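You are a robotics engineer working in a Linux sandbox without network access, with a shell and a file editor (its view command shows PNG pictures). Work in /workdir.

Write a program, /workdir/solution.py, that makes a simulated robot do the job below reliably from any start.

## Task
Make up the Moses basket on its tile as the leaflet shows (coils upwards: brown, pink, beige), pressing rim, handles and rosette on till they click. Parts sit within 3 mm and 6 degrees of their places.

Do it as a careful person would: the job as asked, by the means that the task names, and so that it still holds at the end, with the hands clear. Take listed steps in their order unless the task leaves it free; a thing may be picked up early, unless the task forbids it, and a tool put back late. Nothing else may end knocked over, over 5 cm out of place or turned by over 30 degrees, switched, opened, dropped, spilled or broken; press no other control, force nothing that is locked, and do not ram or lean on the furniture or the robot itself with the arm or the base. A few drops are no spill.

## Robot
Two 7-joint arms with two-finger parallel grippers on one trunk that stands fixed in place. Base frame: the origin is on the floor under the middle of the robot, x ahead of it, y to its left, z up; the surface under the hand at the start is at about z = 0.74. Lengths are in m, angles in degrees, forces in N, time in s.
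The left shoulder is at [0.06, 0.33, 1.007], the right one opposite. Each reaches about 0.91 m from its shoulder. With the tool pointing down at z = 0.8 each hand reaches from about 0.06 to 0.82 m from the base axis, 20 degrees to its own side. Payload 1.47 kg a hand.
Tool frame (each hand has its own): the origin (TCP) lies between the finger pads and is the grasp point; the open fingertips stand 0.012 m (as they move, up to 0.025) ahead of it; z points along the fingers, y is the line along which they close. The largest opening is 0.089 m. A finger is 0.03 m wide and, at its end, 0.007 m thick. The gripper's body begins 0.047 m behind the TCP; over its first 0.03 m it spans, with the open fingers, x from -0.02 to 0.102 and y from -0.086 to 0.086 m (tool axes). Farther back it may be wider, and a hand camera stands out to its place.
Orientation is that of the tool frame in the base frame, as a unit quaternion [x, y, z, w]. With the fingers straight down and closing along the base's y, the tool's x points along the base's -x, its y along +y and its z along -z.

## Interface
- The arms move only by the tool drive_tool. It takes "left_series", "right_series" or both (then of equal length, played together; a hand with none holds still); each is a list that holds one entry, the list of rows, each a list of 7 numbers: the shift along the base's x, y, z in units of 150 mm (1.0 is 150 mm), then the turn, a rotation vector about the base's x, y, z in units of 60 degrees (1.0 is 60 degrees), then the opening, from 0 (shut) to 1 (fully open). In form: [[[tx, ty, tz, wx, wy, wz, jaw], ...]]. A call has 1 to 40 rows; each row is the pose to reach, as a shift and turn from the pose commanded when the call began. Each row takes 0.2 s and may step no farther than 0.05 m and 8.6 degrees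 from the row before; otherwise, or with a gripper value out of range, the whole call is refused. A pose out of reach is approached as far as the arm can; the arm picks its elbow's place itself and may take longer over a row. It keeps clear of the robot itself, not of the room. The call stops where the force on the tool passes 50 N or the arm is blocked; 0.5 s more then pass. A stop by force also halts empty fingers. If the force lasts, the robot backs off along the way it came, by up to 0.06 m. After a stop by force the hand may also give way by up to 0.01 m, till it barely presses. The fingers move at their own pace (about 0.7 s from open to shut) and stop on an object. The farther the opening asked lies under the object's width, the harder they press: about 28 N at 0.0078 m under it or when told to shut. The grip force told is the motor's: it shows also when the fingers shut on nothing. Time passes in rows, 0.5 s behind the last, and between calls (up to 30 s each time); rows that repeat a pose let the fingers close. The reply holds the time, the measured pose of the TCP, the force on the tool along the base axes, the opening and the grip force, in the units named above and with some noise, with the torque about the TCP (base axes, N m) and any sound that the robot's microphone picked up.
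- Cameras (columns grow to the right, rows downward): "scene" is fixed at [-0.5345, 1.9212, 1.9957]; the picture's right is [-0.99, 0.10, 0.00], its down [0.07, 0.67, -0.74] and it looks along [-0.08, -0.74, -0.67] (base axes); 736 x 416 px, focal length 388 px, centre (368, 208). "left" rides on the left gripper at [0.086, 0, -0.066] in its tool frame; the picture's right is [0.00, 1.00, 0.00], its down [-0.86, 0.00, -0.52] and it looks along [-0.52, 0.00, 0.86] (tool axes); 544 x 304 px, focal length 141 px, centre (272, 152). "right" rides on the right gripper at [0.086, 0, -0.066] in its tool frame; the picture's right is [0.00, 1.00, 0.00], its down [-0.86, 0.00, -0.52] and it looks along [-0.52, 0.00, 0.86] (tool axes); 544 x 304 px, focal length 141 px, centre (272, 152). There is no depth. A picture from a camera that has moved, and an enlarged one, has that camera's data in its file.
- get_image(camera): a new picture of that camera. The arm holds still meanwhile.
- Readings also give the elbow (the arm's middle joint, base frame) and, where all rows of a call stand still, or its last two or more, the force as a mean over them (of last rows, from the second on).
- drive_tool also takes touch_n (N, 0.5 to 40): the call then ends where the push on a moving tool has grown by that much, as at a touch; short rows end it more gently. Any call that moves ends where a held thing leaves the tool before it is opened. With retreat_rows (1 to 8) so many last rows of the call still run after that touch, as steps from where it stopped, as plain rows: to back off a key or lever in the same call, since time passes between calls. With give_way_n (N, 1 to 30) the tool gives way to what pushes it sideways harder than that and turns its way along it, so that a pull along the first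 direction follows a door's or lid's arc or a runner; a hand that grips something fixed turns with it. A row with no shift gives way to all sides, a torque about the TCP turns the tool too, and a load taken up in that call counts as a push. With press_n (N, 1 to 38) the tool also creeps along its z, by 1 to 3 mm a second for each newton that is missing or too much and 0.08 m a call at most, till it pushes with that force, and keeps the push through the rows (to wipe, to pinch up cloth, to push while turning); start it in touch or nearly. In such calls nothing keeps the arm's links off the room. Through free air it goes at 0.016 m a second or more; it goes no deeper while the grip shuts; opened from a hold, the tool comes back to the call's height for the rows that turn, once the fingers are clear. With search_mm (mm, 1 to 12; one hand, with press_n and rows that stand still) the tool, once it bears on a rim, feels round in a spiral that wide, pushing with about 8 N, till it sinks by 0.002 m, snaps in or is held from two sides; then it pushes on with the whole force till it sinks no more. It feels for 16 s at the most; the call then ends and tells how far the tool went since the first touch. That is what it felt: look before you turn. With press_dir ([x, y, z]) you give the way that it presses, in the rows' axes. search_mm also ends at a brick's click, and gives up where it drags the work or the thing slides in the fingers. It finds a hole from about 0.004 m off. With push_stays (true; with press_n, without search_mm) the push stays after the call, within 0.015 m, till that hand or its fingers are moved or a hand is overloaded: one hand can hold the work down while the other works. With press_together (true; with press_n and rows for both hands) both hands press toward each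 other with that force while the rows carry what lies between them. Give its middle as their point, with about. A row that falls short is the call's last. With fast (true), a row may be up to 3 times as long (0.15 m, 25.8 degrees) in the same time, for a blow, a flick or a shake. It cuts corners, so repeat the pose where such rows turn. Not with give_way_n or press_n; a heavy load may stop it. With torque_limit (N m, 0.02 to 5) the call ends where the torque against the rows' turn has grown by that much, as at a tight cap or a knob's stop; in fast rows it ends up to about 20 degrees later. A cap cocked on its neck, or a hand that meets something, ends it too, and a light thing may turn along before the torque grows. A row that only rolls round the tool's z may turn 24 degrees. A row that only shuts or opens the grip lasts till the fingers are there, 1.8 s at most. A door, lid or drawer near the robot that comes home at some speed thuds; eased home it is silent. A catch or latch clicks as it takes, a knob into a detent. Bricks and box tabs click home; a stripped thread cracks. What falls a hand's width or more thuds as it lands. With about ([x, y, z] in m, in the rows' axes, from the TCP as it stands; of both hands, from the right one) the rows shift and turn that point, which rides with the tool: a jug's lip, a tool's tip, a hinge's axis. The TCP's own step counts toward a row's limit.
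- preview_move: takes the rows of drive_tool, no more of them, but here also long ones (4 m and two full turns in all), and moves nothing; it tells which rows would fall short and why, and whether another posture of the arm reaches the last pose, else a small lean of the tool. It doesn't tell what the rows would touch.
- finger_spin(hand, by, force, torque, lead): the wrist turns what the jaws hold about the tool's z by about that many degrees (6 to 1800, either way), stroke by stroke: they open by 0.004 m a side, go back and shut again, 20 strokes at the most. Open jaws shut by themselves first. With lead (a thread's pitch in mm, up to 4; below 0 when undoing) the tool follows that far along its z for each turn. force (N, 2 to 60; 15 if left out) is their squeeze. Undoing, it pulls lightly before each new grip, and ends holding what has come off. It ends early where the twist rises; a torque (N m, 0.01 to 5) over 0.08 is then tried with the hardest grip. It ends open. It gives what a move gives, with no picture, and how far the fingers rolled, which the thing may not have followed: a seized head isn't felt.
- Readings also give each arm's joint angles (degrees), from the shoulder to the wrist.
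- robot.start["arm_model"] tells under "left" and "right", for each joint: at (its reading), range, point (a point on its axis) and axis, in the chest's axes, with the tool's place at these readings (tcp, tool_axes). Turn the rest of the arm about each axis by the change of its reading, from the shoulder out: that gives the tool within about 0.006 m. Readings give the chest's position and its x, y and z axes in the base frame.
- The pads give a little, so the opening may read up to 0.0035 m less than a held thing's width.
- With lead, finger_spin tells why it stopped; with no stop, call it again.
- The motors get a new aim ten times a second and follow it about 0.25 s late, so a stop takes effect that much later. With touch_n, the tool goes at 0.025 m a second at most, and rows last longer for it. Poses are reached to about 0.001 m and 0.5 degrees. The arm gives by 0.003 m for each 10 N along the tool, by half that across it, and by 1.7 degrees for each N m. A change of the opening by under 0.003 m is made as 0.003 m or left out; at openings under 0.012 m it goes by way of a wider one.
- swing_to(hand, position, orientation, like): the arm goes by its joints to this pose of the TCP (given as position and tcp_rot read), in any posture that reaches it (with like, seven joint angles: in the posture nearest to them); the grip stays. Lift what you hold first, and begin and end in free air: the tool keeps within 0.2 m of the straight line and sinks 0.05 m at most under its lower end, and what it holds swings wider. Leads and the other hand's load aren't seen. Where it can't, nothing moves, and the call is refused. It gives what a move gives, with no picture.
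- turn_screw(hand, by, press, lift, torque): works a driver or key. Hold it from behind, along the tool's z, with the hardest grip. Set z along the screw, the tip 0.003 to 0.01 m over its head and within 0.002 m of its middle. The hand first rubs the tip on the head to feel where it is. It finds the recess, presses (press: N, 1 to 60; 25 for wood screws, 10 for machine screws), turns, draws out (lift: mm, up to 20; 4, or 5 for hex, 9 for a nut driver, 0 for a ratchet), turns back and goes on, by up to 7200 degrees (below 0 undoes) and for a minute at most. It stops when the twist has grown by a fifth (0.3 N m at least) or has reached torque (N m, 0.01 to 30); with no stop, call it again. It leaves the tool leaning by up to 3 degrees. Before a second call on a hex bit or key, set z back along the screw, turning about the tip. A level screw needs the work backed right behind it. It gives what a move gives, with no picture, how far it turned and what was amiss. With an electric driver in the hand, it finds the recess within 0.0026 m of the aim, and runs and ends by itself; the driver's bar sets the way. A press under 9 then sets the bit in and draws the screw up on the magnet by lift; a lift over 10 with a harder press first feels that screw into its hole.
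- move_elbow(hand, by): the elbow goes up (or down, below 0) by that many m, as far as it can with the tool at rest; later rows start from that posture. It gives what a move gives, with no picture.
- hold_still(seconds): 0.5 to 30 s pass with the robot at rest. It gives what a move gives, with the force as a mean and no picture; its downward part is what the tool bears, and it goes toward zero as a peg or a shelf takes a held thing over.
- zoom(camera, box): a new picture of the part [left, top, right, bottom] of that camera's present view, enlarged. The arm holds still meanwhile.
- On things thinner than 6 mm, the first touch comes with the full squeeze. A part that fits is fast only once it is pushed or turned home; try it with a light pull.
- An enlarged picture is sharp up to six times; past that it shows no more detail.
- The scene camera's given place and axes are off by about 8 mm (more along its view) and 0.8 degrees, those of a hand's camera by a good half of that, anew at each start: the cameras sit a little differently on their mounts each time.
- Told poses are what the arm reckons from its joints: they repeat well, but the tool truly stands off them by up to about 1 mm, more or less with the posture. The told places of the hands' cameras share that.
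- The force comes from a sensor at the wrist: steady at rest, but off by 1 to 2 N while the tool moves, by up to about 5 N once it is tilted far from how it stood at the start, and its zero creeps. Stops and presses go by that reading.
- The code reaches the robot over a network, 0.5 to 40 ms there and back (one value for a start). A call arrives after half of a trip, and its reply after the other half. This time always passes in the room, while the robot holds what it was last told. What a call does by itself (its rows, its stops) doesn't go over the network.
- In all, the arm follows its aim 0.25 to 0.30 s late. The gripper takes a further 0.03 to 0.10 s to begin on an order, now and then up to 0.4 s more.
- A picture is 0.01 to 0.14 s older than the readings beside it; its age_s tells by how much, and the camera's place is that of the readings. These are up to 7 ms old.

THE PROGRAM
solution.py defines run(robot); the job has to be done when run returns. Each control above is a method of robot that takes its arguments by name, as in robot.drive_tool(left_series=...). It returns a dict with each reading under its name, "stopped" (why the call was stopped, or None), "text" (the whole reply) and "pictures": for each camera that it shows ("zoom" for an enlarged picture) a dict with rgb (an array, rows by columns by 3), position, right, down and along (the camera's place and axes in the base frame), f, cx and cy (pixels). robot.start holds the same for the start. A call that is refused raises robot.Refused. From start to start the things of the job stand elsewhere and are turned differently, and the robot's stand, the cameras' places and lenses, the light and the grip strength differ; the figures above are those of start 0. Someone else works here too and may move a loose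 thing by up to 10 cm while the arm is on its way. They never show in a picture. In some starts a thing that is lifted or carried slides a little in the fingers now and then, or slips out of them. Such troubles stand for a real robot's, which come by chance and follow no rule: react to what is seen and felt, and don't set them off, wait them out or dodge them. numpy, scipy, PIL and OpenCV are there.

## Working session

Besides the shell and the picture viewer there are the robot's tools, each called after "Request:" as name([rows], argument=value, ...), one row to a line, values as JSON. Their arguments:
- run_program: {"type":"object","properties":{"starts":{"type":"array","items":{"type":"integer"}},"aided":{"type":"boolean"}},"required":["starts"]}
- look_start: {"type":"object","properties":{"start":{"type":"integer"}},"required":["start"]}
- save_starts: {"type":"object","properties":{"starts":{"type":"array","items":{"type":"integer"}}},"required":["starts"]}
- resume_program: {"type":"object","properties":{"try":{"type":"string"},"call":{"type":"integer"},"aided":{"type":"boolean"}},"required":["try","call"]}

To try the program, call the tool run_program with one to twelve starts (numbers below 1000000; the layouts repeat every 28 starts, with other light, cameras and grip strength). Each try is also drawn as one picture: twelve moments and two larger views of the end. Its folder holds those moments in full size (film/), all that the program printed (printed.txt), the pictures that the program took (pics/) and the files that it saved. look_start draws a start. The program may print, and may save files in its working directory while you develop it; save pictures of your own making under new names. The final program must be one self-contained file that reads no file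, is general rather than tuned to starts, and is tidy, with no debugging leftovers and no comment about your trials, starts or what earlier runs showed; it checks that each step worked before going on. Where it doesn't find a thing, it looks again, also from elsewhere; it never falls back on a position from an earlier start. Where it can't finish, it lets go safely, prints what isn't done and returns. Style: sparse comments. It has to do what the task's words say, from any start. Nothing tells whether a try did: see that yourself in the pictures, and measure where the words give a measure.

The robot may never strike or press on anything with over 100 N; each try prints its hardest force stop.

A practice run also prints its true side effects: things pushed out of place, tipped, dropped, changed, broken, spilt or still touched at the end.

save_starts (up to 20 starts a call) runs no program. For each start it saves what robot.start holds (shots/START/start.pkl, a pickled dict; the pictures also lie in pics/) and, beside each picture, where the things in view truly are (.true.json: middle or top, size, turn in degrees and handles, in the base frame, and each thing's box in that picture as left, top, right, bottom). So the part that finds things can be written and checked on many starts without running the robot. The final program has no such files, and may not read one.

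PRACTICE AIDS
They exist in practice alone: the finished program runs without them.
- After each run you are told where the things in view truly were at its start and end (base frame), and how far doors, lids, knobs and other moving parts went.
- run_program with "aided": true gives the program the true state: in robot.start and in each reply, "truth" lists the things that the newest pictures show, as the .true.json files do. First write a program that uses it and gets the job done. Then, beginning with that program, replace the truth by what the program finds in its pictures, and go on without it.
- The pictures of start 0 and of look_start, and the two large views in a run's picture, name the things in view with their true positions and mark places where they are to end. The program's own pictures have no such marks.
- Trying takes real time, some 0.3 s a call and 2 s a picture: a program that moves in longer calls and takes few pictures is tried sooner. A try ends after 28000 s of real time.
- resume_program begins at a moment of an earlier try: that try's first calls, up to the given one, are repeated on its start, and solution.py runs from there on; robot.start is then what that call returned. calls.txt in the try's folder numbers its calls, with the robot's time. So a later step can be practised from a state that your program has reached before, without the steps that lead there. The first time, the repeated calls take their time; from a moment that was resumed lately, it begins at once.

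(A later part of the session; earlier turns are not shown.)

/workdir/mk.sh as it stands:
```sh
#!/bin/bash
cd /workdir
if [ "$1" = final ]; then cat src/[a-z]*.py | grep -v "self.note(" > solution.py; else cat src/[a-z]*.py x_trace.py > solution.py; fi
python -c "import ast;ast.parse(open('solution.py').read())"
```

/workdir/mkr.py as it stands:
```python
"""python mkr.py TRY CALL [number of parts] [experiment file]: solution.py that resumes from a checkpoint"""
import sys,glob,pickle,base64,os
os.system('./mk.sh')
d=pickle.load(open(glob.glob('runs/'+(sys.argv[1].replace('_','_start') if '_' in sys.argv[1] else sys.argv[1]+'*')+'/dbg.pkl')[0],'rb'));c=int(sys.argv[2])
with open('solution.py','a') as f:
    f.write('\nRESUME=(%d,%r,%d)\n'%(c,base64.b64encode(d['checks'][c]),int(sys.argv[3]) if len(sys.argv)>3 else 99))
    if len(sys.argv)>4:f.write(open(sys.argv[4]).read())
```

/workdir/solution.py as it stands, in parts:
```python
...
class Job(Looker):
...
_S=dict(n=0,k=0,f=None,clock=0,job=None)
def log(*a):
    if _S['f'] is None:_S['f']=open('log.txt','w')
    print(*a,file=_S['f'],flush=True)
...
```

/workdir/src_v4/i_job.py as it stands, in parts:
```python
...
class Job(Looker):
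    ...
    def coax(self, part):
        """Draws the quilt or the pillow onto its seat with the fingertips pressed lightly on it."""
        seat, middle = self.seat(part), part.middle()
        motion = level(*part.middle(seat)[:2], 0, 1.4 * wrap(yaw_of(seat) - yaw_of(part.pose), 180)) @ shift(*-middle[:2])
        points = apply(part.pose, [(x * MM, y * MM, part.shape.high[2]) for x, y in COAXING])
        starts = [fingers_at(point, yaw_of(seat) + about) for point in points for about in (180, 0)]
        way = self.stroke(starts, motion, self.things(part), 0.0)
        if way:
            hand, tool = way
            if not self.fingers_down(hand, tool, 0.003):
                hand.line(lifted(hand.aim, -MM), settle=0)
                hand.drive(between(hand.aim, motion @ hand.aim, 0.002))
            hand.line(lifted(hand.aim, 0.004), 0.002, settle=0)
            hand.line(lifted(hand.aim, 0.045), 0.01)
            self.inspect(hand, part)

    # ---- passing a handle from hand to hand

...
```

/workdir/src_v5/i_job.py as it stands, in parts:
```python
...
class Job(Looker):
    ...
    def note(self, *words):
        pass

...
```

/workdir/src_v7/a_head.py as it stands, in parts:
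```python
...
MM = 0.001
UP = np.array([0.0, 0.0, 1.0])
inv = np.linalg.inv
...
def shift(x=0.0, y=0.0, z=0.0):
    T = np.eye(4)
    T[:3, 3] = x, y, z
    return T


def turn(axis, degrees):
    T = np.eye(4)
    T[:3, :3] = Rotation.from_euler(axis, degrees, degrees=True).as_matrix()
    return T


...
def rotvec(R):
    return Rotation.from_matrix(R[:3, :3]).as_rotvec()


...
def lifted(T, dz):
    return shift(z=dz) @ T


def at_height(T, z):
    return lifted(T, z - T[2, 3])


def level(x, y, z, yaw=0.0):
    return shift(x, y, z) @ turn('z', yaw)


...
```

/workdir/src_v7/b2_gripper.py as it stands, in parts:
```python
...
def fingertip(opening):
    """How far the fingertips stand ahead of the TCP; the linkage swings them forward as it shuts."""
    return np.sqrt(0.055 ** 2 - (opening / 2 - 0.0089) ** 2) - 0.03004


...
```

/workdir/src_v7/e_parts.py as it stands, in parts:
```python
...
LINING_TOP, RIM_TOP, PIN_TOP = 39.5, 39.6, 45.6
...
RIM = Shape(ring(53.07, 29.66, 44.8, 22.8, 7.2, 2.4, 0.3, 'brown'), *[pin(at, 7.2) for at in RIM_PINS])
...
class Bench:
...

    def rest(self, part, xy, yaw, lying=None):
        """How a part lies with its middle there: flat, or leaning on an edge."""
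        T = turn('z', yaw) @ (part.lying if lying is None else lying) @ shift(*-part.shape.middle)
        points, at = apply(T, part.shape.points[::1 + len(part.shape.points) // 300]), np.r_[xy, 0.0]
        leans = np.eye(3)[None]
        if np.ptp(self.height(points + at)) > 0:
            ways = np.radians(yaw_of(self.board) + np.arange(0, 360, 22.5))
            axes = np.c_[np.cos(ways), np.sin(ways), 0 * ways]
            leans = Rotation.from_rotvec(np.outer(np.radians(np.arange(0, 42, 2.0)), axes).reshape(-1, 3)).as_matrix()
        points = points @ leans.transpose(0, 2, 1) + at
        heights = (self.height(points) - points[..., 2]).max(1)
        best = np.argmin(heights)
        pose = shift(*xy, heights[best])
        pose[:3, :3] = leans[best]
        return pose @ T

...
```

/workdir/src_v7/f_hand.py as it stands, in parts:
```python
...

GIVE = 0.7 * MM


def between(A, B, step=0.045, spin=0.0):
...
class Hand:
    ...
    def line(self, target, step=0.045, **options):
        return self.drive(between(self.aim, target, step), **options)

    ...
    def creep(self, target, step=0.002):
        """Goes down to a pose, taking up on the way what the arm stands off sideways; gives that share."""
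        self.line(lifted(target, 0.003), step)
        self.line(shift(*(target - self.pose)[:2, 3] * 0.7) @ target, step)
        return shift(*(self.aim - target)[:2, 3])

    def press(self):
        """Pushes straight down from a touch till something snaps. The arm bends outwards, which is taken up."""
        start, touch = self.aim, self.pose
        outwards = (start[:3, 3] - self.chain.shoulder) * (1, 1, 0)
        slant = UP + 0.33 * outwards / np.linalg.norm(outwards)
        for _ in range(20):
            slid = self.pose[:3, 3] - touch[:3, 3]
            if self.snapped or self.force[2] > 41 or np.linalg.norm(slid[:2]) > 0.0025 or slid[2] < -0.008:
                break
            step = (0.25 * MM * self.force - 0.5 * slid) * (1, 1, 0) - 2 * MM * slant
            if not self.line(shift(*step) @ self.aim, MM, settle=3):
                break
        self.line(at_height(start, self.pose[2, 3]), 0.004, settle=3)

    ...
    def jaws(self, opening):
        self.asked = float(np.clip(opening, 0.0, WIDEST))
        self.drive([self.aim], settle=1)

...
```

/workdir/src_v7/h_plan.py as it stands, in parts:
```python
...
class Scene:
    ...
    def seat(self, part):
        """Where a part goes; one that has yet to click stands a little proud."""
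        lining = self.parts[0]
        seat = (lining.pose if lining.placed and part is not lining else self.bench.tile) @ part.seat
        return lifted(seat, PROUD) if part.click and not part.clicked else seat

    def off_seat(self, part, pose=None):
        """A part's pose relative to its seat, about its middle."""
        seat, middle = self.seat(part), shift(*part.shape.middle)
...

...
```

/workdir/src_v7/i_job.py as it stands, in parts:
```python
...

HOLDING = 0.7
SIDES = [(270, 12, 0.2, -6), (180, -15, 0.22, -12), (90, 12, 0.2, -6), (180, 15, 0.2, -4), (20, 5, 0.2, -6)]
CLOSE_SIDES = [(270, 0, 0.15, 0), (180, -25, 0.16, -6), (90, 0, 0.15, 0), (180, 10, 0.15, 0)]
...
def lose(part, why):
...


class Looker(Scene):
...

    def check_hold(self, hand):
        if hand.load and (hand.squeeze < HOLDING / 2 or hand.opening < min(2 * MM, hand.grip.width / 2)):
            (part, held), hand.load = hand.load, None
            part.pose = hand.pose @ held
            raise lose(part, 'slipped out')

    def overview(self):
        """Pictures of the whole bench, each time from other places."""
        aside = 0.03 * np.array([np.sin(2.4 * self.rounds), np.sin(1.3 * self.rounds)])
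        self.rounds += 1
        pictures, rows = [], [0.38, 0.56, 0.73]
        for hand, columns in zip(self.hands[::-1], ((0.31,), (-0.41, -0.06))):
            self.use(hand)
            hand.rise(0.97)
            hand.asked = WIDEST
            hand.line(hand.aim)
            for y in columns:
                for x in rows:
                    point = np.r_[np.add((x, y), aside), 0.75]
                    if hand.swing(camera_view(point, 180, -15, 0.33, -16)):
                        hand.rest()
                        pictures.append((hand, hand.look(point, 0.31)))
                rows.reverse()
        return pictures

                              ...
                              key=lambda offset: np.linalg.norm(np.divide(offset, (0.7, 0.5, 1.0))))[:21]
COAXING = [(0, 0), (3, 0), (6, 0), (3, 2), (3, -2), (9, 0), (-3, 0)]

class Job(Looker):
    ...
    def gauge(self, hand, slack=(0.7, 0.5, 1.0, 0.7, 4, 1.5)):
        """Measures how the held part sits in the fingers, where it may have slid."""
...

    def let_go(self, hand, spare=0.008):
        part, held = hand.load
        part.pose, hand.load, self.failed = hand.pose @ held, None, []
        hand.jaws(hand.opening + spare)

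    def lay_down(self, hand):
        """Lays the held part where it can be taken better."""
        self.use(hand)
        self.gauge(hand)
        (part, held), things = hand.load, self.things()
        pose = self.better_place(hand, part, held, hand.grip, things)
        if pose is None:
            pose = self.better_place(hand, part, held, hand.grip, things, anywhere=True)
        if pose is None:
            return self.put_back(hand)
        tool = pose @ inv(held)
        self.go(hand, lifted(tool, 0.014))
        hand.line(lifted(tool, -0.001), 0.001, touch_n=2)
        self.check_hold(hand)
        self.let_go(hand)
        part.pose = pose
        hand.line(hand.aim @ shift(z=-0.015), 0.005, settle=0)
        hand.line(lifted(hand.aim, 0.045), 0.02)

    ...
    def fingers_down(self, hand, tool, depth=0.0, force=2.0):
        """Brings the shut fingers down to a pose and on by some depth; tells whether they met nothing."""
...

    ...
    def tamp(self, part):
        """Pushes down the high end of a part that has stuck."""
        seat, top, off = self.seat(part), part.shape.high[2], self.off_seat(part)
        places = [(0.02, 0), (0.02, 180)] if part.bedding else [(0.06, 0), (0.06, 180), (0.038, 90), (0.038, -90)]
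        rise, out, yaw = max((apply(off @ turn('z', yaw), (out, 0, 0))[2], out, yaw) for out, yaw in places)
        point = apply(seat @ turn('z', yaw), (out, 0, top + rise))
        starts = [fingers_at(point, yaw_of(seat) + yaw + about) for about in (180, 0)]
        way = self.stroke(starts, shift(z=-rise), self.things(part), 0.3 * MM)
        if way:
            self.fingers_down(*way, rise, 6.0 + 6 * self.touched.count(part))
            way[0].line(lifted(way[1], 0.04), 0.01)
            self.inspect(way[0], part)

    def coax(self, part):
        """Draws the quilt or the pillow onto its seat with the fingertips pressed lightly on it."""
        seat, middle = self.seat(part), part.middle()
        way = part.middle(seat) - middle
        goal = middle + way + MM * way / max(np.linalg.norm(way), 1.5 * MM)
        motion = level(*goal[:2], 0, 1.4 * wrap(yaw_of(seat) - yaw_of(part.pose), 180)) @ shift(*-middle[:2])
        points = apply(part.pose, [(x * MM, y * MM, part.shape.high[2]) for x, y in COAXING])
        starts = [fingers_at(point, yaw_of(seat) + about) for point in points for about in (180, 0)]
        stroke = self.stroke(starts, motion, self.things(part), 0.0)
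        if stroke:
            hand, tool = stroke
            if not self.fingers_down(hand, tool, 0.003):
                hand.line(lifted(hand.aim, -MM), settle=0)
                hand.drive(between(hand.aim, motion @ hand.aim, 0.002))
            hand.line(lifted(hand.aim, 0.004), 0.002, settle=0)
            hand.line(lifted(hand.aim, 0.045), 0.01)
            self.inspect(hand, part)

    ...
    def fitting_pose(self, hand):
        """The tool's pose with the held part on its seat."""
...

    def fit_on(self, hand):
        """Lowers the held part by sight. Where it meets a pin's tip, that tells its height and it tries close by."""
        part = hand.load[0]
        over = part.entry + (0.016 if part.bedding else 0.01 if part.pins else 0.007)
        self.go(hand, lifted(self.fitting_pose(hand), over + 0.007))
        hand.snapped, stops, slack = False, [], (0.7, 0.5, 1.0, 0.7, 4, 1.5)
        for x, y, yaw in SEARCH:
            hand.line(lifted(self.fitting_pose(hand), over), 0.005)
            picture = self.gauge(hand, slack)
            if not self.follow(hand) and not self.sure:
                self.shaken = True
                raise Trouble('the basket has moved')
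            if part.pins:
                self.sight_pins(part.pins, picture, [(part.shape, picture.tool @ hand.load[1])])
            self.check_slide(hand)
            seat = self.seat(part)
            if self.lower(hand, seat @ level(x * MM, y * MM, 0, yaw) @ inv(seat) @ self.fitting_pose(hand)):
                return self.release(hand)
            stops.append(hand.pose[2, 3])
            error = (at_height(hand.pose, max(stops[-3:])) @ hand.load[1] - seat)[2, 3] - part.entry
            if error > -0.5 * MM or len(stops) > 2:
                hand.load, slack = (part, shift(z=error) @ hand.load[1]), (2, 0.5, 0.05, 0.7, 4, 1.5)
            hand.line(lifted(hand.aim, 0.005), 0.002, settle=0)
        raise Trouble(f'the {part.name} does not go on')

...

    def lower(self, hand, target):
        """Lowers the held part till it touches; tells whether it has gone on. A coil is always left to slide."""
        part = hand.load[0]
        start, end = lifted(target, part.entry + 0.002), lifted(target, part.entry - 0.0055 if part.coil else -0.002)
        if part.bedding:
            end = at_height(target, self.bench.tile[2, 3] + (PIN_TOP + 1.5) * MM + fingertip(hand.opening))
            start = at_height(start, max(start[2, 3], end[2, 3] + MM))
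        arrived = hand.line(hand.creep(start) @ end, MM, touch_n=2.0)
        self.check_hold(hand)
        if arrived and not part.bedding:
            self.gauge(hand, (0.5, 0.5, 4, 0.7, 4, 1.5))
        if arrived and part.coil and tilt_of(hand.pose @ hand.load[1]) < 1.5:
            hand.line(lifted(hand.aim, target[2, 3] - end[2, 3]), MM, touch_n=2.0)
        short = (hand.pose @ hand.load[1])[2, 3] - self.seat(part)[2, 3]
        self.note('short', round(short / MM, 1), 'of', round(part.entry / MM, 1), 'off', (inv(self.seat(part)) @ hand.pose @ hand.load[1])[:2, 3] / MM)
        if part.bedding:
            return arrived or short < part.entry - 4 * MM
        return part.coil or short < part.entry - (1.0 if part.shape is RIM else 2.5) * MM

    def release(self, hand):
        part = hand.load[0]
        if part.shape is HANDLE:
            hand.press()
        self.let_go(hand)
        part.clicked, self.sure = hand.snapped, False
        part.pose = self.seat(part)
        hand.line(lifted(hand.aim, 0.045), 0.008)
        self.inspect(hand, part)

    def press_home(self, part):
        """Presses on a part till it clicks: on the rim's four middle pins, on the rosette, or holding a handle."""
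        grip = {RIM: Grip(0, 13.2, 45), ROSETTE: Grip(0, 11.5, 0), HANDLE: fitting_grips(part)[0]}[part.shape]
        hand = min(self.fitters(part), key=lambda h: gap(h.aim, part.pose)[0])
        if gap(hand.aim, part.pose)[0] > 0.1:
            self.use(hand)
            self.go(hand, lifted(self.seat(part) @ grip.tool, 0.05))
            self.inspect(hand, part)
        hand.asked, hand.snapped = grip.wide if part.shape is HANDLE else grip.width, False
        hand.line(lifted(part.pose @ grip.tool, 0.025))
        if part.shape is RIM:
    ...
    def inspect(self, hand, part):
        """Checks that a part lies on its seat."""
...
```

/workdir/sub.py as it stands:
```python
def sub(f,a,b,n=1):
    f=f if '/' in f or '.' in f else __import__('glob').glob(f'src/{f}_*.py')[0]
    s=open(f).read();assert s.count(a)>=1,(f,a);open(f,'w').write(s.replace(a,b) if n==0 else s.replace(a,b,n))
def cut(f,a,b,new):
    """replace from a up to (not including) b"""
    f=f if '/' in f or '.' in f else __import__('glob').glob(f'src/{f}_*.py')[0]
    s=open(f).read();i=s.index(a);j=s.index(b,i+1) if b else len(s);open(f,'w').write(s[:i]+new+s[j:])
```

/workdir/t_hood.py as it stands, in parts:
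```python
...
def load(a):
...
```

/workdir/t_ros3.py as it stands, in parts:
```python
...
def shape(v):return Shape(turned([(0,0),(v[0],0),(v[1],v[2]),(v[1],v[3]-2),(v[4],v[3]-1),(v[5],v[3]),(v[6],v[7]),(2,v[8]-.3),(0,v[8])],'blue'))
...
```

```bash
cd /workdir && python - <<'E'
from sub import *
cut('f','    def press(self):','    def rest(self','''    def press(self, force=41, dwell=0):
        """Pushes straight down from a touch till something snaps or yields, or a force has been kept for some seconds.

        The arm bends outwards under the load, which is taken up.
        """
        start, touch = self.aim, self.pose
        outwards = (start[:3, 3] - self.chain.shoulder) * (1, 1, 0)
        slant = UP + 0.33 * outwards / np.linalg.norm(outwards)
        for _ in range(20):
            slid = self.pose[:3, 3] - touch[:3, 3]
            if self.snapped or np.linalg.norm(slid[:2]) > 0.0025 or slid[2] < -0.008:
                break
            step = (0.25 * MM * self.force - 0.5 * slid) * (1, 1, 0) - 2 * MM * slant
            if self.force[2] > force and dwell > 0:
                self.rest(2)
                dwell -= 2
            elif self.force[2] > force or not self.line(shift(*step) @ self.aim, MM, settle=3):
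                break
        self.line(at_height(start, self.pose[2, 3]), 0.004, settle=3)

    def slack(self):
        return self.squeeze < HOLDING / 2 or self.opening < min(2 * MM, self.grip.width / 2)

''')
sub('f','GIVE = 0.7 * MM\n','GIVE = 0.7 * MM\nHOLDING = 0.7\n')
sub('i','HOLDING = 0.7\n','')
cut('i','    def check_hold(self, hand):','    def overview(self):','''    def let_go(self, hand, spare=0.008):
        part, held = hand.load
        part.pose, hand.load, self.failed = hand.pose @ held, None, []
        hand.jaws(max(hand.opening, hand.asked) + spare)

    def check_hold(self, hand):
        """A grip that has gone slack is tightened once, as a soft part may only have yielded."""
        if hand.load and hand.slack() and hand.asked > 0.015 and 'left the tool' not in str(hand.reply['stopped']):
            hand.jaws(hand.asked - 0.0032)
        if hand.load and hand.slack():
            part = hand.load[0]
            self.let_go(hand)
            raise lose(part, 'slipped out')

''')
cut('i','    def let_go(self, hand, spare=0.008):\n        part, held = hand.load\n        part.pose, hand.load, self.failed = hand.pose @ held, None, []\n        hand.jaws(hand.opening + spare)','    def lay_down(self, hand):','')
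cut('i','        if way:\n            self.fingers_down(*way, rise','    def coax(self, part):','''        if way:
            hand, tool = way
            if not self.fingers_down(hand, tool, rise, 4.0):
                hand.snapped = False
                hand.press(8 + 3 * self.touched.count(part), 8)
            hand.line(lifted(tool, 0.04), 0.01)
            self.inspect(hand, part)

''')
sub('i','"""Pushes down the high end of a part that has stuck."""','"""Pushes down the high end of a part that has stuck, steadily, since it yields slowly."""')
sub('i','''            if self.lower(hand, seat @ level(x * MM, y * MM, 0, yaw) @ inv(seat) @ self.fitting_pose(hand)):
                return self.release(hand)
''','''            target = seat @ level(x * MM, y * MM, 0, yaw) @ inv(seat) @ self.fitting_pose(hand)
            if self.thread(hand, target) if part.coil else self.lower(hand, target):
                return self.release(hand)
''')
cut('i','    def lower(self, hand, target):','    def release(self, hand):','''    def lower(self, hand, target):
        """Lowers the held part till it touches; tells whether it has gone on."""
        part = hand.load[0]
        start, end = lifted(target, part.entry + 0.002), lifted(target, -0.002)
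        if part.bedding:
            end = at_height(target, self.bench.tile[2, 3] + (PIN_TOP + 1.5) * MM + fingertip(hand.opening))
            start = at_height(start, max(start[2, 3], end[2, 3] + MM))
        arrived = hand.line(hand.creep(start) @ end, MM, touch_n=2.0)
        self.check_hold(hand)
        if arrived and not part.bedding:
            self.gauge(hand, AFTER_TOUCH)
        short = (hand.pose @ hand.load[1])[2, 3] - self.seat(part)[2, 3]
        self.note('short', round(short / MM, 1), 'of', round(part.entry / MM, 1), 'off', (inv(self.seat(part)) @ hand.pose @ hand.load[1])[:2, 3] / MM)
        if part.bedding:
            return arrived or short < part.entry - 4 * MM
        return short < part.entry - (1.0 if part.shape is RIM else 2.5) * MM

    def thread(self, hand, target):
        """Works a coil down the lining, never up, as the lining would come along.

        An end that catches tips the coil in the fingers; it is then moved towards that end and levelled.
        """
        part = hand.load[0]
        middle = self.seat(part) @ shift(*part.shape.middle)
        target = hand.creep(lifted(target, part.entry + 0.002)) @ target
        for depth in (0.004, 0.008, 0.012):
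            hand.line(lifted(target, part.entry - depth), MM, touch_n=4)
            self.gauge(hand, AFTER_TOUCH)
            lean = np.degrees(rotvec(self.off_seat(part, hand.pose @ hand.load[1])))[1]
            self.note('thread', depth, 'lean %.1f' % lean, 'at', self.off_seat(part, hand.pose @ hand.load[1])[:3, 3] / MM - (0, 0, part.entry / MM), bool(hand.reply['stopped']))
            if abs(lean) > 2:
                aside = shift(*-np.sign(lean) * MM * middle[:3, 0])
                hand.line(aside @ hand.aim)
                target = aside @ middle @ turn('y', -lean) @ inv(middle) @ target
        hand.line(target, MM, touch_n=3)
        self.check_hold(hand)
        return True

''')
sub('i','COAXING = [','AFTER_TOUCH = (0.5, 0.5, 4, 0.7, 4, 1.5)\nCOAXING = [')
E
grep -n "HOLDING" src/*.py | cut -c1-140; python mkr.py 040_63 186 1
```

```text
src/f_hand.py:4:HOLDING = 0.7
src/f_hand.py:123:        return self.squeeze < HOLDING / 2 or self.opening < min(2 * MM, self.grip.width / 2)
src/i_job.py:464:            if hand.squeeze > HOLDING and under > 0:
src/i_job.py:466:        if hand.squeeze < HOLDING or hand.opening > grip.width + 0.005 or hand.opening < MM:
```

Request:
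resume_program(try="040_start63", call=186, aided=true)

```text
start 63: the program ran to its end; ended at 440 s after 44 calls; force stops 0; side effects: none; picture: runs/043_start63/film.png
truly, at the start (base frame, m): hessian lining middle [0.534, 0.271, 0.769], turned -74.0 degrees; brown twine coil middle [0.461, -0.227, 0.751], turned 179.0 degrees; pink twine coil middle [0.625, 0.195, 0.753], turned -90.0 degrees; beige twine coil middle [0.678, -0.204, 0.753], turned 70.0 degrees; oval mattress middle [0.72, 0.185, 0.758], turned 141.0 degrees; tiny pillow middle [0.664, 0.299, 0.754], turned -134.0 degrees; gingham quilt middle [0.757, -0.063, 0.753], turned -156.0 degrees; gingham hood middle [0.576, -0.284, 0.765], turned -25.0 degrees; pinned rim middle [0.701, 0.071, 0.756], turned 45.0 degrees; twine handle middle [0.364, 0.119, 0.743], turned 25.0 degrees; twine handle middle [0.47, -0.311, 0.749], turned 177.0 degrees; small marble tile middle [0.55, 0.02, 0.756], turned -90.0 degrees; green project board middle [0.635, 0.02, 0.747], turned -90.0 degrees
truly, at the end (base frame, m): hessian lining middle [0.55, 0.022, 0.778], turned -89.0 degrees; brown twine coil middle [0.55, 0.022, 0.768], turned 91.0 degrees; pink twine coil middle [0.625, 0.196, 0.753], turned -90.0 degrees; beige twine coil middle [0.678, -0.203, 0.753], turned 70.0 degrees; oval mattress middle [0.72, 0.186, 0.758], turned 141.0 degrees; gingham hood middle [0.576, -0.283, 0.765], turned -25.0 degrees; pinned rim middle [0.701, 0.072, 0.756], turned 45.0 degrees; twine handle middle [0.364, 0.119, 0.743], turned 25.0 degrees; twine handle middle [0.47, -0.31, 0.749], turned -178.0 degrees
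```

```bash
cd /workdir; awk '/tamp brown/,0' runs/043_start63/log.txt | grep -v "fit[0-9]" | cut -c1-150 | head -50
```

```text
  tamp brown coil #199
     #200 376.4s drive l 5  [541.5  19.2 971.4] F [ 0.1  0.  -0.5] op 88.5/0.0  
     #202 383.6s drive r 18  [550.3 -37.9 854.9] F [ 0.4  0.3 -0.1] op 0.0/18.7  
     #203 385.4s drive r 6  [550.3 -37.8 833.4] F [0.3 0.5 0.1] op 0.0/19.1  
     #204 386.6s drive r 3  [550.1 -38.  830.2] F [ 0.2  0.3 -0.1] op 0.0/19.1  
     #205 388.7s drive r 37 {'touch_n': 4.0} [550.4 -37.9 825.8] F [0.  0.2 0.4] op 0.0/22.1 STOP stopped in row 8 (right hand): the force on the tool
     #206 390.5s drive r 6  [549.9 -37.9 825.7] F [ 0.5 -0.2  2.9] op 0.0/22.1  
     #207 392.2s drive r 6  [549.9 -38.1 825.5] F [0.2 0.  5.7] op 0.0/21.4  
     #208 394.0s drive r 6  [550.  -38.1 825.3] F [-1.4 -1.3  9.4] op 0.0/21.8  
     #209 395.7s drive r 6  [549.8 -38.4 825.1] F [-0.1 -0.1  9.8] op 0.0/22.1  
     #210 397.5s drive r 6  [550.  -38.5 824.9] F [-1.4 -1.1 13. ] op 0.0/21.9  
     #211 400.0s hold_ r 0  [550.1 -38.6 824.6] F [-0.7 -1.  12.4] op 0.0/22.3  
     #212 402.5s hold_ r 0  [550.2 -38.6 824.1] F [-0.7 -1.1 11.8] op 0.0/22.2  
   TRUE brown twine coil [551.  22. 793.  91.   3.]
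     #213 405.0s hold_ r 0  [550.3 -38.7 823.8] F [-0.2 -0.6 11.2] op 0.0/22.1  
     #214 407.5s hold_ r 0  [550.3 -38.9 823.4] F [-0.1 -0.7 10.7] op 0.0/22.2  
     #215 409.2s drive r 6  [550.2 -38.9 823.1] F [-0.5 -1.9 12.9] op 0.0/22.1  
     #216 411.0s drive r 6  [550.  -37.7 823.3] F [0.3 0.1 0.3] op 0.0/18.7  
   TRUE brown twine coil [550.  22. 768.  91.   0.]
     #217 412.9s drive r 7  [549.2 -38.  865.8] F [ 0.1  0.4 -0.2] op 0.0/18.7  
     #218 414.5s drive r 2  [549.4 -38.  865.6] F [ 0.2  0.7 -0.1] op 88.8/0.0  
  NOTE seated brown coil [-0.3  -0.61  0.  ] [0.   0.   0.59] 0.7840909090909091 0.9281437125748503 | true [0.  0.  0.1] y0 t0
  audit #219
     #220 416.2s drive r 5  [549.4 -38.2 970.1] F [ 0.   0.6 -0.1] op 88.8/0.1  
     #222 421.1s drive l 4  [ 300.7  449.9 1081.2] F [-0.3 -0.3 -0.2] op 88.5/0.2  
     #223 426.2s drive l 22  [701.2  63.  818.7] F [ 0.  -0.5 -0.3] op 88.5/0.0  
     #225 430.6s drive l 19  [651.   71.8 820.5] F [ 0.1 -0.3 -0.4] op 88.5/0.0  
     #227 435.0s drive l 19  [701.1  80.7 819. ] F [-0.1 -0.4 -0.2] op 88.5/0.2  
  NOTE audit hood [-0. -0. -0.] 0.0
  NOTE audit first handle [-0.  0.  0.] 0.0
  NOTE audit second handle [ 0.  0. -0.] 0.0
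  NOTE audit rosette [-0.  0.  0.] 0.0
     #229 437.3s drive l 6  [688.2  85.3 971.6] F [-0.2 -0.1 -0.2] op 88.5/0.2  
VERDICT tile [550.  21. 756. -90.   0.] | lining -1,0,-1 y1 t0; brown  -1,0,0 y1 t0; pink c -175,75,-24 y0 t0; beige  224,128,-33 y-20 t0; rim -51,151
END cpu 10 clock 440.1 calls 230
```

```bash
cd /workdir && cat > x_aim.py <<'E'

_thread=Job.thread
def _t(s,hand,target):
    rng=np.random.default_rng(int(abs(_S['start']['left_position'][0])*1e4)+_S['n'])
    x,y=rng.choice([-1,1])*rng.uniform(.7,1.6),rng.uniform(-.8,.8);log('AIM',round(x,1),round(y,1))
    return _thread(s,hand,shift(*s.seat(hand.load[0])[:3,:2]@(x*MM,y*MM))@target)
Job.thread=_t
_unf=Job.unfinished
Job.unfinished=lambda s:[p for p in _unf(s) if s.parts.index(p)<5]
Job.audit=lambda s:None
E
./mk.sh && cat x_aim.py >> solution.py
```

```text
(no output)
```

Request:
run_program(starts=[55,56,57,58,59,60,61,62,63,64,41,53], aided=true)

```text
start 55: the program ran to its end; ended at 653 s after 390 calls; force stops 0; side effects: none; picture: runs/044_start55/film.png
truly, at the start (base frame, m): hessian lining middle [0.484, 0.117, 0.768], turned -35.0 degrees; brown twine coil middle [0.361, -0.314, 0.744], turned -109.0 degrees; pink twine coil middle [0.636, 0.121, 0.753], turned 105.0 degrees; beige twine coil middle [0.659, -0.19, 0.753], turned 153.0 degrees; oval mattress middle [0.719, 0.092, 0.758], turned 97.0 degrees; tiny pillow middle [0.58, 0.228, 0.754], turned 112.0 degrees; gingham quilt middle [0.758, -0.086, 0.753], turned 130.0 degrees; gingham hood middle [0.63, -0.291, 0.765], turned -131.0 degrees; pinned rim middle [0.67, -0.03, 0.756], turned -90.0 degrees; twine handle middle [0.412, 0.216, 0.743], turned 145.0 degrees; twine handle middle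 [0.335, -0.122, 0.743], turned 11.0 degrees; small marble tile middle [0.55, -0.03, 0.756], turned -90.0 degrees; green project board middle [0.635, -0.03, 0.747], turned -90.0 degrees
truly, at the end (base frame, m): hessian lining middle [0.551, -0.031, 0.778], turned 90.0 degrees; brown twine coil middle [0.551, -0.031, 0.768], turned 90.0 degrees; pink twine coil middle [0.551, -0.031, 0.777], turned -90.0 degrees; beige twine coil middle [0.551, -0.031, 0.786], turned -89.0 degrees; oval mattress middle [0.719, 0.092, 0.758], turned 97.0 degrees; gingham quilt middle [0.758, -0.086, 0.753], turned 130.0 degrees; gingham hood middle [0.631, -0.291, 0.765], turned -131.0 degrees; pinned rim middle [0.551, -0.031, 0.798], turned -90.0 degrees; twine handle middle [0.412, 0.216, 0.743], turned 145.0 degrees; twine handle middle [0.335, -0.122, 0.743], turned 11.0 degrees

start 56: the program ran to its end; ended at 417 s after 255 calls; force stops 0; side effects: none; picture: runs/044_start56/film.png
truly, at the start (base frame, m): hessian lining middle [0.446, 0.109, 0.765], turned -47.0 degrees; brown twine coil middle [0.484, -0.508, 0.75], turned 140.0 degrees; pink twine coil middle [0.614, 0.074, 0.753], turned 75.0 degrees; beige twine coil middle [0.62, -0.305, 0.753], turned -90.0 degrees; oval mattress middle [0.73, 0.018, 0.758], turned 96.0 degrees; tiny pillow middle [0.63, 0.17, 0.754], turned -70.0 degrees; gingham quilt middle [0.715, -0.332, 0.753], turned 136.0 degrees; gingham hood middle [0.633, -0.507, 0.765], turned 90.0 degrees; pinned rim middle [0.689, -0.08, 0.756], turned -179.0 degrees; twine handle middle [0.404, -0.081, 0.743], turned -174.0 degrees; twine handle middle [0.533, -0.283, 0.752], turned 96.0 degrees; small marble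 tile middle [0.55, -0.13, 0.756], turned -90.0 degrees; green project board middle [0.635, -0.13, 0.747], turned -90.0 degrees
truly, at the end (base frame, m): hessian lining middle [0.549, -0.13, 0.778], turned 90.0 degrees; brown twine coil middle [0.549, -0.131, 0.768], turned 91.0 degrees; pink twine coil middle [0.55, -0.131, 0.777], turned -90.0 degrees; beige twine coil middle [0.55, -0.13, 0.786], turned 89.0 degrees; oval mattress middle [0.73, 0.018, 0.758], turned 96.0 degrees; tiny pillow middle [0.63, 0.17, 0.754], turned -70.0 degrees; gingham quilt middle [0.715, -0.332, 0.753], turned 136.0 degrees; gingham hood middle [0.633, -0.507, 0.765], turned 90.0 degrees; pinned rim middle [0.549, -0.13, 0.798], turned -90.0 degrees; twine handle middle [0.404, -0.081, 0.743], turned -174.0 degrees; twine handle middle [0.533, -0.283, 0.752], turned 96.0 degrees

start 57: the program ran to its end; ended at 459 s after 283 calls; force stops 0; side effects: none; picture: runs/044_start57/film.png
truly, at the start (base frame, m): hessian lining middle [0.574, 0.068, 0.768], turned 14.0 degrees; brown twine coil middle [0.42, -0.262, 0.744], turned 97.0 degrees; pink twine coil middle [0.675, 0.045, 0.753], turned -90.0 degrees; beige twine coil middle [0.67, -0.305, 0.753], turned -90.0 degrees; oval mattress middle [0.794, 0.093, 0.758], turned 127.0 degrees; tiny pillow middle [0.63, 0.159, 0.754], turned 149.0 degrees; gingham quilt middle [0.8, -0.159, 0.753], turned 61.0 degrees; gingham hood middle [0.731, -0.374, 0.765], turned -15.0 degrees; pinned rim middle [0.739, -0.077, 0.756], turned -164.0 degrees; twine handle middle [0.596, 0.013, 0.752], turned -173.0 degrees; twine handle middle [0.56, -0.385, 0.752], turned -147.0 degrees; small marble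 tile middle [0.6, -0.13, 0.756], turned -90.0 degrees; green project board middle [0.685, -0.13, 0.747], turned -90.0 degrees
truly, at the end (base frame, m): hessian lining middle [0.6, -0.129, 0.778], turned -90.0 degrees; brown twine coil middle [0.6, -0.129, 0.768], turned -90.0 degrees; pink twine coil middle [0.6, -0.129, 0.777], turned 90.0 degrees; beige twine coil middle [0.6, -0.129, 0.786], turned 91.0 degrees; oval mattress middle [0.794, 0.093, 0.758], turned 127.0 degrees; tiny pillow middle [0.63, 0.159, 0.754], turned 149.0 degrees; gingham hood middle [0.731, -0.374, 0.765], turned -15.0 degrees; pinned rim middle [0.6, -0.129, 0.798], turned -90.0 degrees; twine handle middle [0.596, 0.013, 0.752], turned -173.0 degrees; twine handle middle [0.56, -0.385, 0.752], turned -147.0 degrees

start 58: the program ran to its end; ended at 454 s after 276 calls; force stops 0; side effects: none; picture: runs/044_start58/film.png
truly, at the start (base frame, m): hessian lining middle [0.468, 0.182, 0.767], turned 83.0 degrees; brown twine coil middle [0.347, -0.369, 0.744], turned 64.0 degrees; pink twine coil middle [0.625, -0.005, 0.753], turned -90.0 degrees; beige twine coil middle [0.577, -0.404, 0.753], turned 140.0 degrees; oval mattress middle [0.746, -0.217, 0.758], turned 79.0 degrees; tiny pillow middle [0.7, 0.125, 0.754], turned -124.0 degrees; gingham quilt middle [0.738, -0.118, 0.753], turned 102.0 degrees; gingham hood middle [0.751, -0.427, 0.765], turned -52.0 degrees; pinned rim middle [0.67, -0.18, 0.756], turned -90.0 degrees; twine handle middle [0.543, -0.007, 0.752], turned 72.0 degrees; twine handle middle [0.43, -0.16, 0.743], turned 114.0 degrees; ribbon rosette middle [0.594, 0.187, 0.755], turned -54.0 degrees; small marble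 tile middle [0.55, -0.18, 0.756], turned -90.0 degrees; green project board middle [0.635, -0.18, 0.747], turned -90.0 degrees
truly, at the end (base frame, m): hessian lining middle [0.55, -0.179, 0.778], turned -90.0 degrees; brown twine coil middle [0.55, -0.179, 0.768], turned -89.0 degrees; pink twine coil middle [0.551, -0.179, 0.777], turned 90.0 degrees; beige twine coil middle [0.551, -0.179, 0.786], turned -91.0 degrees; oval mattress middle [0.746, -0.217, 0.758], turned 79.0 degrees; tiny pillow middle [0.7, 0.125, 0.754], turned -124.0 degrees; gingham quilt middle [0.738, -0.118, 0.753], turned 102.0 degrees; gingham hood middle [0.751, -0.427, 0.765], turned -52.0 degrees; pinned rim middle [0.55, -0.179, 0.798], turned -89.0 degrees; twine handle middle [0.543, -0.007, 0.752], turned 72.0 degrees; twine handle middle [0.43, -0.16, 0.743], turned 114.0 degrees

start 59: the program ran to its end; ended at 774 s after 439 calls; force stops 0; side effects: none; picture: runs/044_start59/film.png
truly, at the start (base frame, m): hessian lining middle [0.45, 0.221, 0.765], turned -114.0 degrees; brown twine coil middle [0.495, -0.238, 0.753], turned 19.0 degrees; pink twine coil middle [0.671, 0.073, 0.753], turned 2.0 degrees; beige twine coil middle [0.62, -0.205, 0.753], turned -90.0 degrees; oval mattress middle [0.755, -0.049, 0.758], turned -88.0 degrees; tiny pillow middle [0.604, 0.224, 0.754], turned -134.0 degrees; gingham quilt middle [0.721, -0.139, 0.753], turned -175.0 degrees; gingham hood middle [0.675, -0.328, 0.765], turned -116.0 degrees; pinned rim middle [0.67, -0.03, 0.756], turned -90.0 degrees; twine handle middle [0.415, -0.007, 0.743], turned 108.0 degrees; twine handle middle [0.556, -0.328, 0.752], turned 100.0 degrees; small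 marble tile middle [0.55, -0.03, 0.756], turned -90.0 degrees; green project board middle [0.635, -0.03, 0.747], turned -90.0 degrees
truly, at the end (base frame, m): hessian lining middle [0.551, -0.03, 0.778], turned 90.0 degrees; brown twine coil middle [0.551, -0.03, 0.768], turned -90.0 degrees; pink twine coil middle [0.551, -0.031, 0.777], turned -91.0 degrees; beige twine coil middle [0.551, -0.03, 0.786], turned 90.0 degrees; oval mattress middle [0.755, -0.049, 0.758], turned -88.0 degrees; tiny pillow middle [0.604, 0.224, 0.754], turned -134.0 degrees; gingham quilt middle [0.721, -0.139, 0.753], turned -175.0 degrees; gingham hood middle [0.675, -0.328, 0.765], turned -116.0 degrees; pinned rim middle [0.551, -0.03, 0.798], turned -90.0 degrees; twine handle middle [0.415, -0.007, 0.743], turned 108.0 degrees; twine handle middle [0.556, -0.328, 0.752], turned 100.0 degrees

start 60: the program ran to its end; ended at 421 s after 261 calls; force stops 0; side effects: none; picture: runs/044_start60/film.png
truly, at the start (base frame, m): hessian lining middle [0.506, 0.196, 0.766], turned 34.0 degrees; brown twine coil middle [0.542, -0.211, 0.753], turned -15.0 degrees; pink twine coil middle [0.664, 0.115, 0.753], turned 151.0 degrees; beige twine coil middle [0.658, -0.183, 0.753], turned 76.0 degrees; oval mattress middle [0.793, 0.158, 0.758], turned 75.0 degrees; tiny pillow middle [0.711, 0.298, 0.754], turned -6.0 degrees; gingham quilt middle [0.76, -0.195, 0.753], turned -90.0 degrees; gingham hood middle [0.651, -0.397, 0.765], turned 85.0 degrees; pinned rim middle [0.777, -0.092, 0.756], turned -113.0 degrees; small marble tile middle [0.6, -0.03, 0.756], turned -90.0 degrees
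truly, at the end (base frame, m): hessian lining middle [0.6, -0.031, 0.778], turned -90.0 degrees; brown twine coil middle [0.6, -0.031, 0.768], turned 90.0 degrees; pink twine coil middle [0.6, -0.03, 0.777], turned 90.0 degrees; beige twine coil middle [0.6, -0.03, 0.786], turned -91.0 degrees; oval mattress middle [0.793, 0.158, 0.758], turned 75.0 degrees; tiny pillow middle [0.711, 0.298, 0.754], turned -6.0 degrees; gingham quilt middle [0.76, -0.195, 0.753], turned -90.0 degrees; gingham hood middle [0.651, -0.397, 0.765], turned 85.0 degrees; pinned rim middle [0.6, -0.031, 0.798], turned -90.0 degrees

start 61: the program ran to its end; ended at 407 s after 256 calls; force stops 0; side effects: none; picture: runs/044_start61/film.png
truly, at the start (base frame, m): hessian lining middle [0.466, 0.212, 0.759], turned 75.0 degrees; brown twine coil middle [0.488, -0.31, 0.749], turned 14.0 degrees; pink twine coil middle [0.643, 0.128, 0.753], turned -100.0 degrees; beige twine coil middle [0.619, -0.218, 0.753], turned -155.0 degrees; oval mattress middle [0.782, 0.129, 0.758], turned -93.0 degrees; tiny pillow middle [0.725, 0.261, 0.754], turned -50.0 degrees; gingham quilt middle [0.816, -0.169, 0.753], turned -95.0 degrees; gingham hood middle [0.742, -0.384, 0.765], turned -153.0 degrees; pinned rim middle [0.738, -0.131, 0.756], turned 75.0 degrees; twine handle middle [0.476, -0.094, 0.743], turned -121.0 degrees; twine handle middle [0.611, -0.351, 0.752], turned 115.0 degrees; small marble tile middle [0.6, -0.08, 0.756], turned -90.0 degrees; green project board middle [0.685, -0.08, 0.747], turned -90.0 degrees
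truly, at the end (base frame, m): hessian lining middle [0.601, -0.081, 0.778], turned -90.0 degrees; brown twine coil middle [0.601, -0.081, 0.768], turned -90.0 degrees; pink twine coil middle [0.601, -0.081, 0.777], turned 90.0 degrees; beige twine coil middle [0.601, -0.08, 0.786], turned 90.0 degrees; oval mattress middle [0.782, 0.129, 0.758], turned -93.0 degrees; tiny pillow middle [0.725, 0.261, 0.754], turned -50.0 degrees; gingham quilt middle [0.816, -0.169, 0.753], turned -95.0 degrees; gingham hood middle [0.742, -0.384, 0.765], turned -153.0 degrees; pinned rim middle [0.601, -0.081, 0.798], turned -89.0 degrees; twine handle middle [0.476, -0.094, 0.743], turned -121.0 degrees; twine handle middle [0.611, -0.351, 0.752], turned 115.0 degrees

start 62: the program ran to its end; ended at 419 s after 273 calls; force stops 0; side effects: none; picture: runs/044_start62/film.png
truly, at the start (base frame, m): hessian lining middle [0.504, 0.338, 0.766], turned -8.0 degrees; brown twine coil middle [0.496, -0.188, 0.75], turned -162.0 degrees; pink twine coil middle [0.756, 0.243, 0.753], turned -45.0 degrees; beige twine coil middle [0.674, -0.133, 0.753], turned 77.0 degrees; oval mattress middle [0.611, 0.209, 0.758], turned 89.0 degrees; tiny pillow middle [0.663, 0.369, 0.754], turned 160.0 degrees; gingham quilt middle [0.765, -0.179, 0.753], turned 56.0 degrees; gingham hood middle [0.714, -0.349, 0.765], turned 168.0 degrees; pinned rim middle [0.754, 0.031, 0.756], turned -94.0 degrees; twine handle middle [0.605, 0.29, 0.752], turned 104.0 degrees; twine handle middle [0.577, -0.182, 0.752], turned 124.0 degrees; small marble tile middle [0.6, 0.02, 0.756], turned -90.0 degrees; green project board middle [0.685, 0.02, 0.747], turned -90.0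 degrees
truly, at the end (base frame, m): hessian lining middle [0.601, 0.02, 0.778], turned -90.0 degrees; brown twine coil middle [0.601, 0.02, 0.768], turned 91.0 degrees; pink twine coil middle [0.601, 0.02, 0.777], turned 89.0 degrees; beige twine coil middle [0.601, 0.02, 0.786], turned -90.0 degrees; oval mattress middle [0.611, 0.209, 0.758], turned 89.0 degrees; tiny pillow middle [0.663, 0.369, 0.754], turned 160.0 degrees; gingham quilt middle [0.765, -0.179, 0.753], turned 56.0 degrees; gingham hood middle [0.715, -0.349, 0.765], turned 168.0 degrees; pinned rim middle [0.601, 0.02, 0.798], turned -89.0 degrees; twine handle middle [0.577, -0.182, 0.752], turned 124.0 degrees

start 63: the program ran to its end; ended at 498 s after 297 calls; force stops 0; side effects: none; picture: runs/044_start63/film.png
truly, at the start (base frame, m): hessian lining middle [0.534, 0.271, 0.769], turned -74.0 degrees; brown twine coil middle [0.461, -0.227, 0.751], turned 179.0 degrees; pink twine coil middle [0.625, 0.195, 0.753], turned -90.0 degrees; beige twine coil middle [0.678, -0.204, 0.753], turned 70.0 degrees; oval mattress middle [0.72, 0.185, 0.758], turned 141.0 degrees; tiny pillow middle [0.664, 0.299, 0.754], turned -134.0 degrees; gingham quilt middle [0.757, -0.063, 0.753], turned -156.0 degrees; gingham hood middle [0.576, -0.284, 0.765], turned -25.0 degrees; pinned rim middle [0.701, 0.071, 0.756], turned 45.0 degrees; twine handle middle [0.364, 0.119, 0.743], turned 25.0 degrees; twine handle middle [0.47, -0.311, 0.749], turned 177.0 degrees; small marble tile middle [0.55, 0.02, 0.756], turned -90.0 degrees; green project board middle [0.635, 0.02, 0.747], turned -90.0 degrees
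truly, at the end (base frame, m): hessian lining middle [0.55, 0.021, 0.778], turned 90.0 degrees; brown twine coil middle [0.55, 0.021, 0.768], turned 90.0 degrees; pink twine coil middle [0.55, 0.021, 0.777], turned 90.0 degrees; beige twine coil middle [0.55, 0.021, 0.786], turned -91.0 degrees; oval mattress middle [0.721, 0.185, 0.758], turned 141.0 degrees; gingham hood middle [0.576, -0.284, 0.765], turned -25.0 degrees; pinned rim middle [0.55, 0.021, 0.798], turned -90.0 degrees; twine handle middle [0.364, 0.119, 0.743], turned 25.0 degrees; twine handle middle [0.47, -0.31, 0.748], turned -176.0 degrees

start 64: the program ran to its end; ended at 770 s after 437 calls; force stops 0; side effects: none; picture: runs/044_start64/film.png
truly, at the start (base frame, m): hessian lining middle [0.593, 0.168, 0.768], turned -7.0 degrees; brown twine coil middle [0.496, -0.392, 0.75], turned 134.0 degrees; pink twine coil middle [0.675, -0.005, 0.753], turned -90.0 degrees; beige twine coil middle [0.67, -0.355, 0.753], turned -90.0 degrees; oval mattress middle [0.81, -0.016, 0.758], turned -84.0 degrees; tiny pillow middle [0.691, 0.068, 0.754], turned 105.0 degrees; gingham quilt middle [0.743, -0.129, 0.753], turned 103.0 degrees; gingham hood middle [0.798, -0.412, 0.765], turned -85.0 degrees; pinned rim middle [0.779, -0.252, 0.756], turned -138.0 degrees; twine handle middle [0.395, 0.005, 0.743], turned 132.0 degrees; twine handle middle [0.454, -0.125, 0.743], turned 7.0 degrees; small marble tile middle [0.6, -0.18, 0.756], turned -90.0 degrees; green project board middle [0.685, -0.18, 0.747], turned -90.0 degrees
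truly, at the end (base frame, m): hessian lining middle [0.6, -0.179, 0.778], turned -90.0 degrees; brown twine coil middle [0.6, -0.18, 0.768], turned -90.0 degrees; pink twine coil middle [0.6, -0.179, 0.777], turned 89.0 degrees; beige twine coil middle [0.601, -0.179, 0.786], turned 90.0 degrees; oval mattress middle [0.81, -0.016, 0.758], turned -84.0 degrees; tiny pillow middle [0.691, 0.068, 0.754], turned 105.0 degrees; gingham quilt middle [0.743, -0.129, 0.753], turned 103.0 degrees; gingham hood middle [0.798, -0.412, 0.765], turned -85.0 degrees; pinned rim middle [0.6, -0.179, 0.798], turned -90.0 degrees; twine handle middle [0.395, 0.005, 0.743], turned 132.0 degrees; twine handle middle [0.454, -0.125, 0.743], turned 7.0 degrees

start 41: the program ran to its end; ended at 500 s after 296 calls; force stops 0; side effects: none; picture: runs/044_start41/film.png
truly, at the start (base frame, m): hessian lining middle [0.599, 0.284, 0.768], turned -177.0 degrees; brown twine coil middle [0.552, -0.222, 0.753], turned 42.0 degrees; pink twine coil middle [0.675, 0.095, 0.753], turned -90.0 degrees; beige twine coil middle [0.67, -0.255, 0.753], turned -90.0 degrees; oval mattress middle [0.758, 0.027, 0.758], turned -138.0 degrees; gingham quilt middle [0.709, -0.143, 0.753], turned -28.0 degrees; gingham hood middle [0.629, -0.355, 0.765], turned -104.0 degrees; pinned rim middle [0.797, -0.147, 0.756], turned -82.0 degrees; twine handle middle [0.41, -0.079, 0.743], turned -142.0 degrees; twine handle middle [0.526, -0.327, 0.75], turned -6.0 degrees; small marble tile middle [0.6, -0.08, 0.756], turned -90.0 degrees; green project board middle [0.685, -0.08, 0.747], turned -90.0 degrees
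truly, at the end (base frame, m): hessian lining middle [0.6, -0.08, 0.778], turned 90.0 degrees; brown twine coil middle [0.6, -0.08, 0.768], turned -90.0 degrees; pink twine coil middle [0.6, -0.081, 0.777], turned 90.0 degrees; beige twine coil middle [0.6, -0.081, 0.786], turned 89.0 degrees; oval mattress middle [0.758, 0.027, 0.758], turned -138.0 degrees; gingham quilt middle [0.709, -0.143, 0.753], turned -28.0 degrees; gingham hood middle [0.629, -0.355, 0.765], turned -104.0 degrees; pinned rim middle [0.6, -0.08, 0.798], turned -90.0 degrees; twine handle middle [0.41, -0.079, 0.743], turned -142.0 degrees; twine handle middle [0.526, -0.327, 0.749], turned -9.0 degrees

start 53: the program ran to its end; ended at 476 s after 282 calls; force stops 0; side effects: none; picture: runs/044_start53/film.png
truly, at the start (base frame, m): hessian lining middle [0.549, 0.241, 0.768], turned -97.0 degrees; brown twine coil middle [0.48, -0.396, 0.753], turned 78.0 degrees; pink twine coil middle [0.581, 0.079, 0.753], turned -80.0 degrees; beige twine coil middle [0.721, -0.259, 0.753], turned -11.0 degrees; oval mattress middle [0.742, -0.001, 0.758], turned 167.0 degrees; tiny pillow middle [0.676, 0.205, 0.754], turned -159.0 degrees; gingham quilt middle [0.748, -0.127, 0.753], turned 124.0 degrees; gingham hood middle [0.709, -0.374, 0.765], turned 20.0 degrees; pinned rim middle [0.67, -0.13, 0.756], turned -90.0 degrees; twine handle middle [0.476, 0.106, 0.75], turned -4.0 degrees; twine handle middle [0.455, -0.163, 0.743], turned -42.0 degrees; small marble tile middle [0.55, -0.13, 0.756], turned -90.0 degrees; green project board middle [0.635, -0.13, 0.747], turned -90.0 degrees
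truly, at the end (base frame, m): hessian lining middle [0.551, -0.13, 0.778], turned 90.0 degrees; brown twine coil middle [0.551, -0.13, 0.768], turned -90.0 degrees; pink twine coil middle [0.551, -0.13, 0.777], turned 90.0 degrees; beige twine coil middle [0.552, -0.13, 0.786], turned 90.0 degrees; oval mattress middle [0.742, -0.001, 0.758], turned 167.0 degrees; tiny pillow middle [0.676, 0.205, 0.754], turned -159.0 degrees; gingham hood middle [0.709, -0.374, 0.765], turned 20.0 degrees; pinned rim middle [0.551, -0.13, 0.798], turned -90.0 degrees; twine handle middle [0.475, 0.106, 0.749], turned -9.0 degrees; twine handle middle [0.455, -0.163, 0.743], turned -42.0 degrees
```

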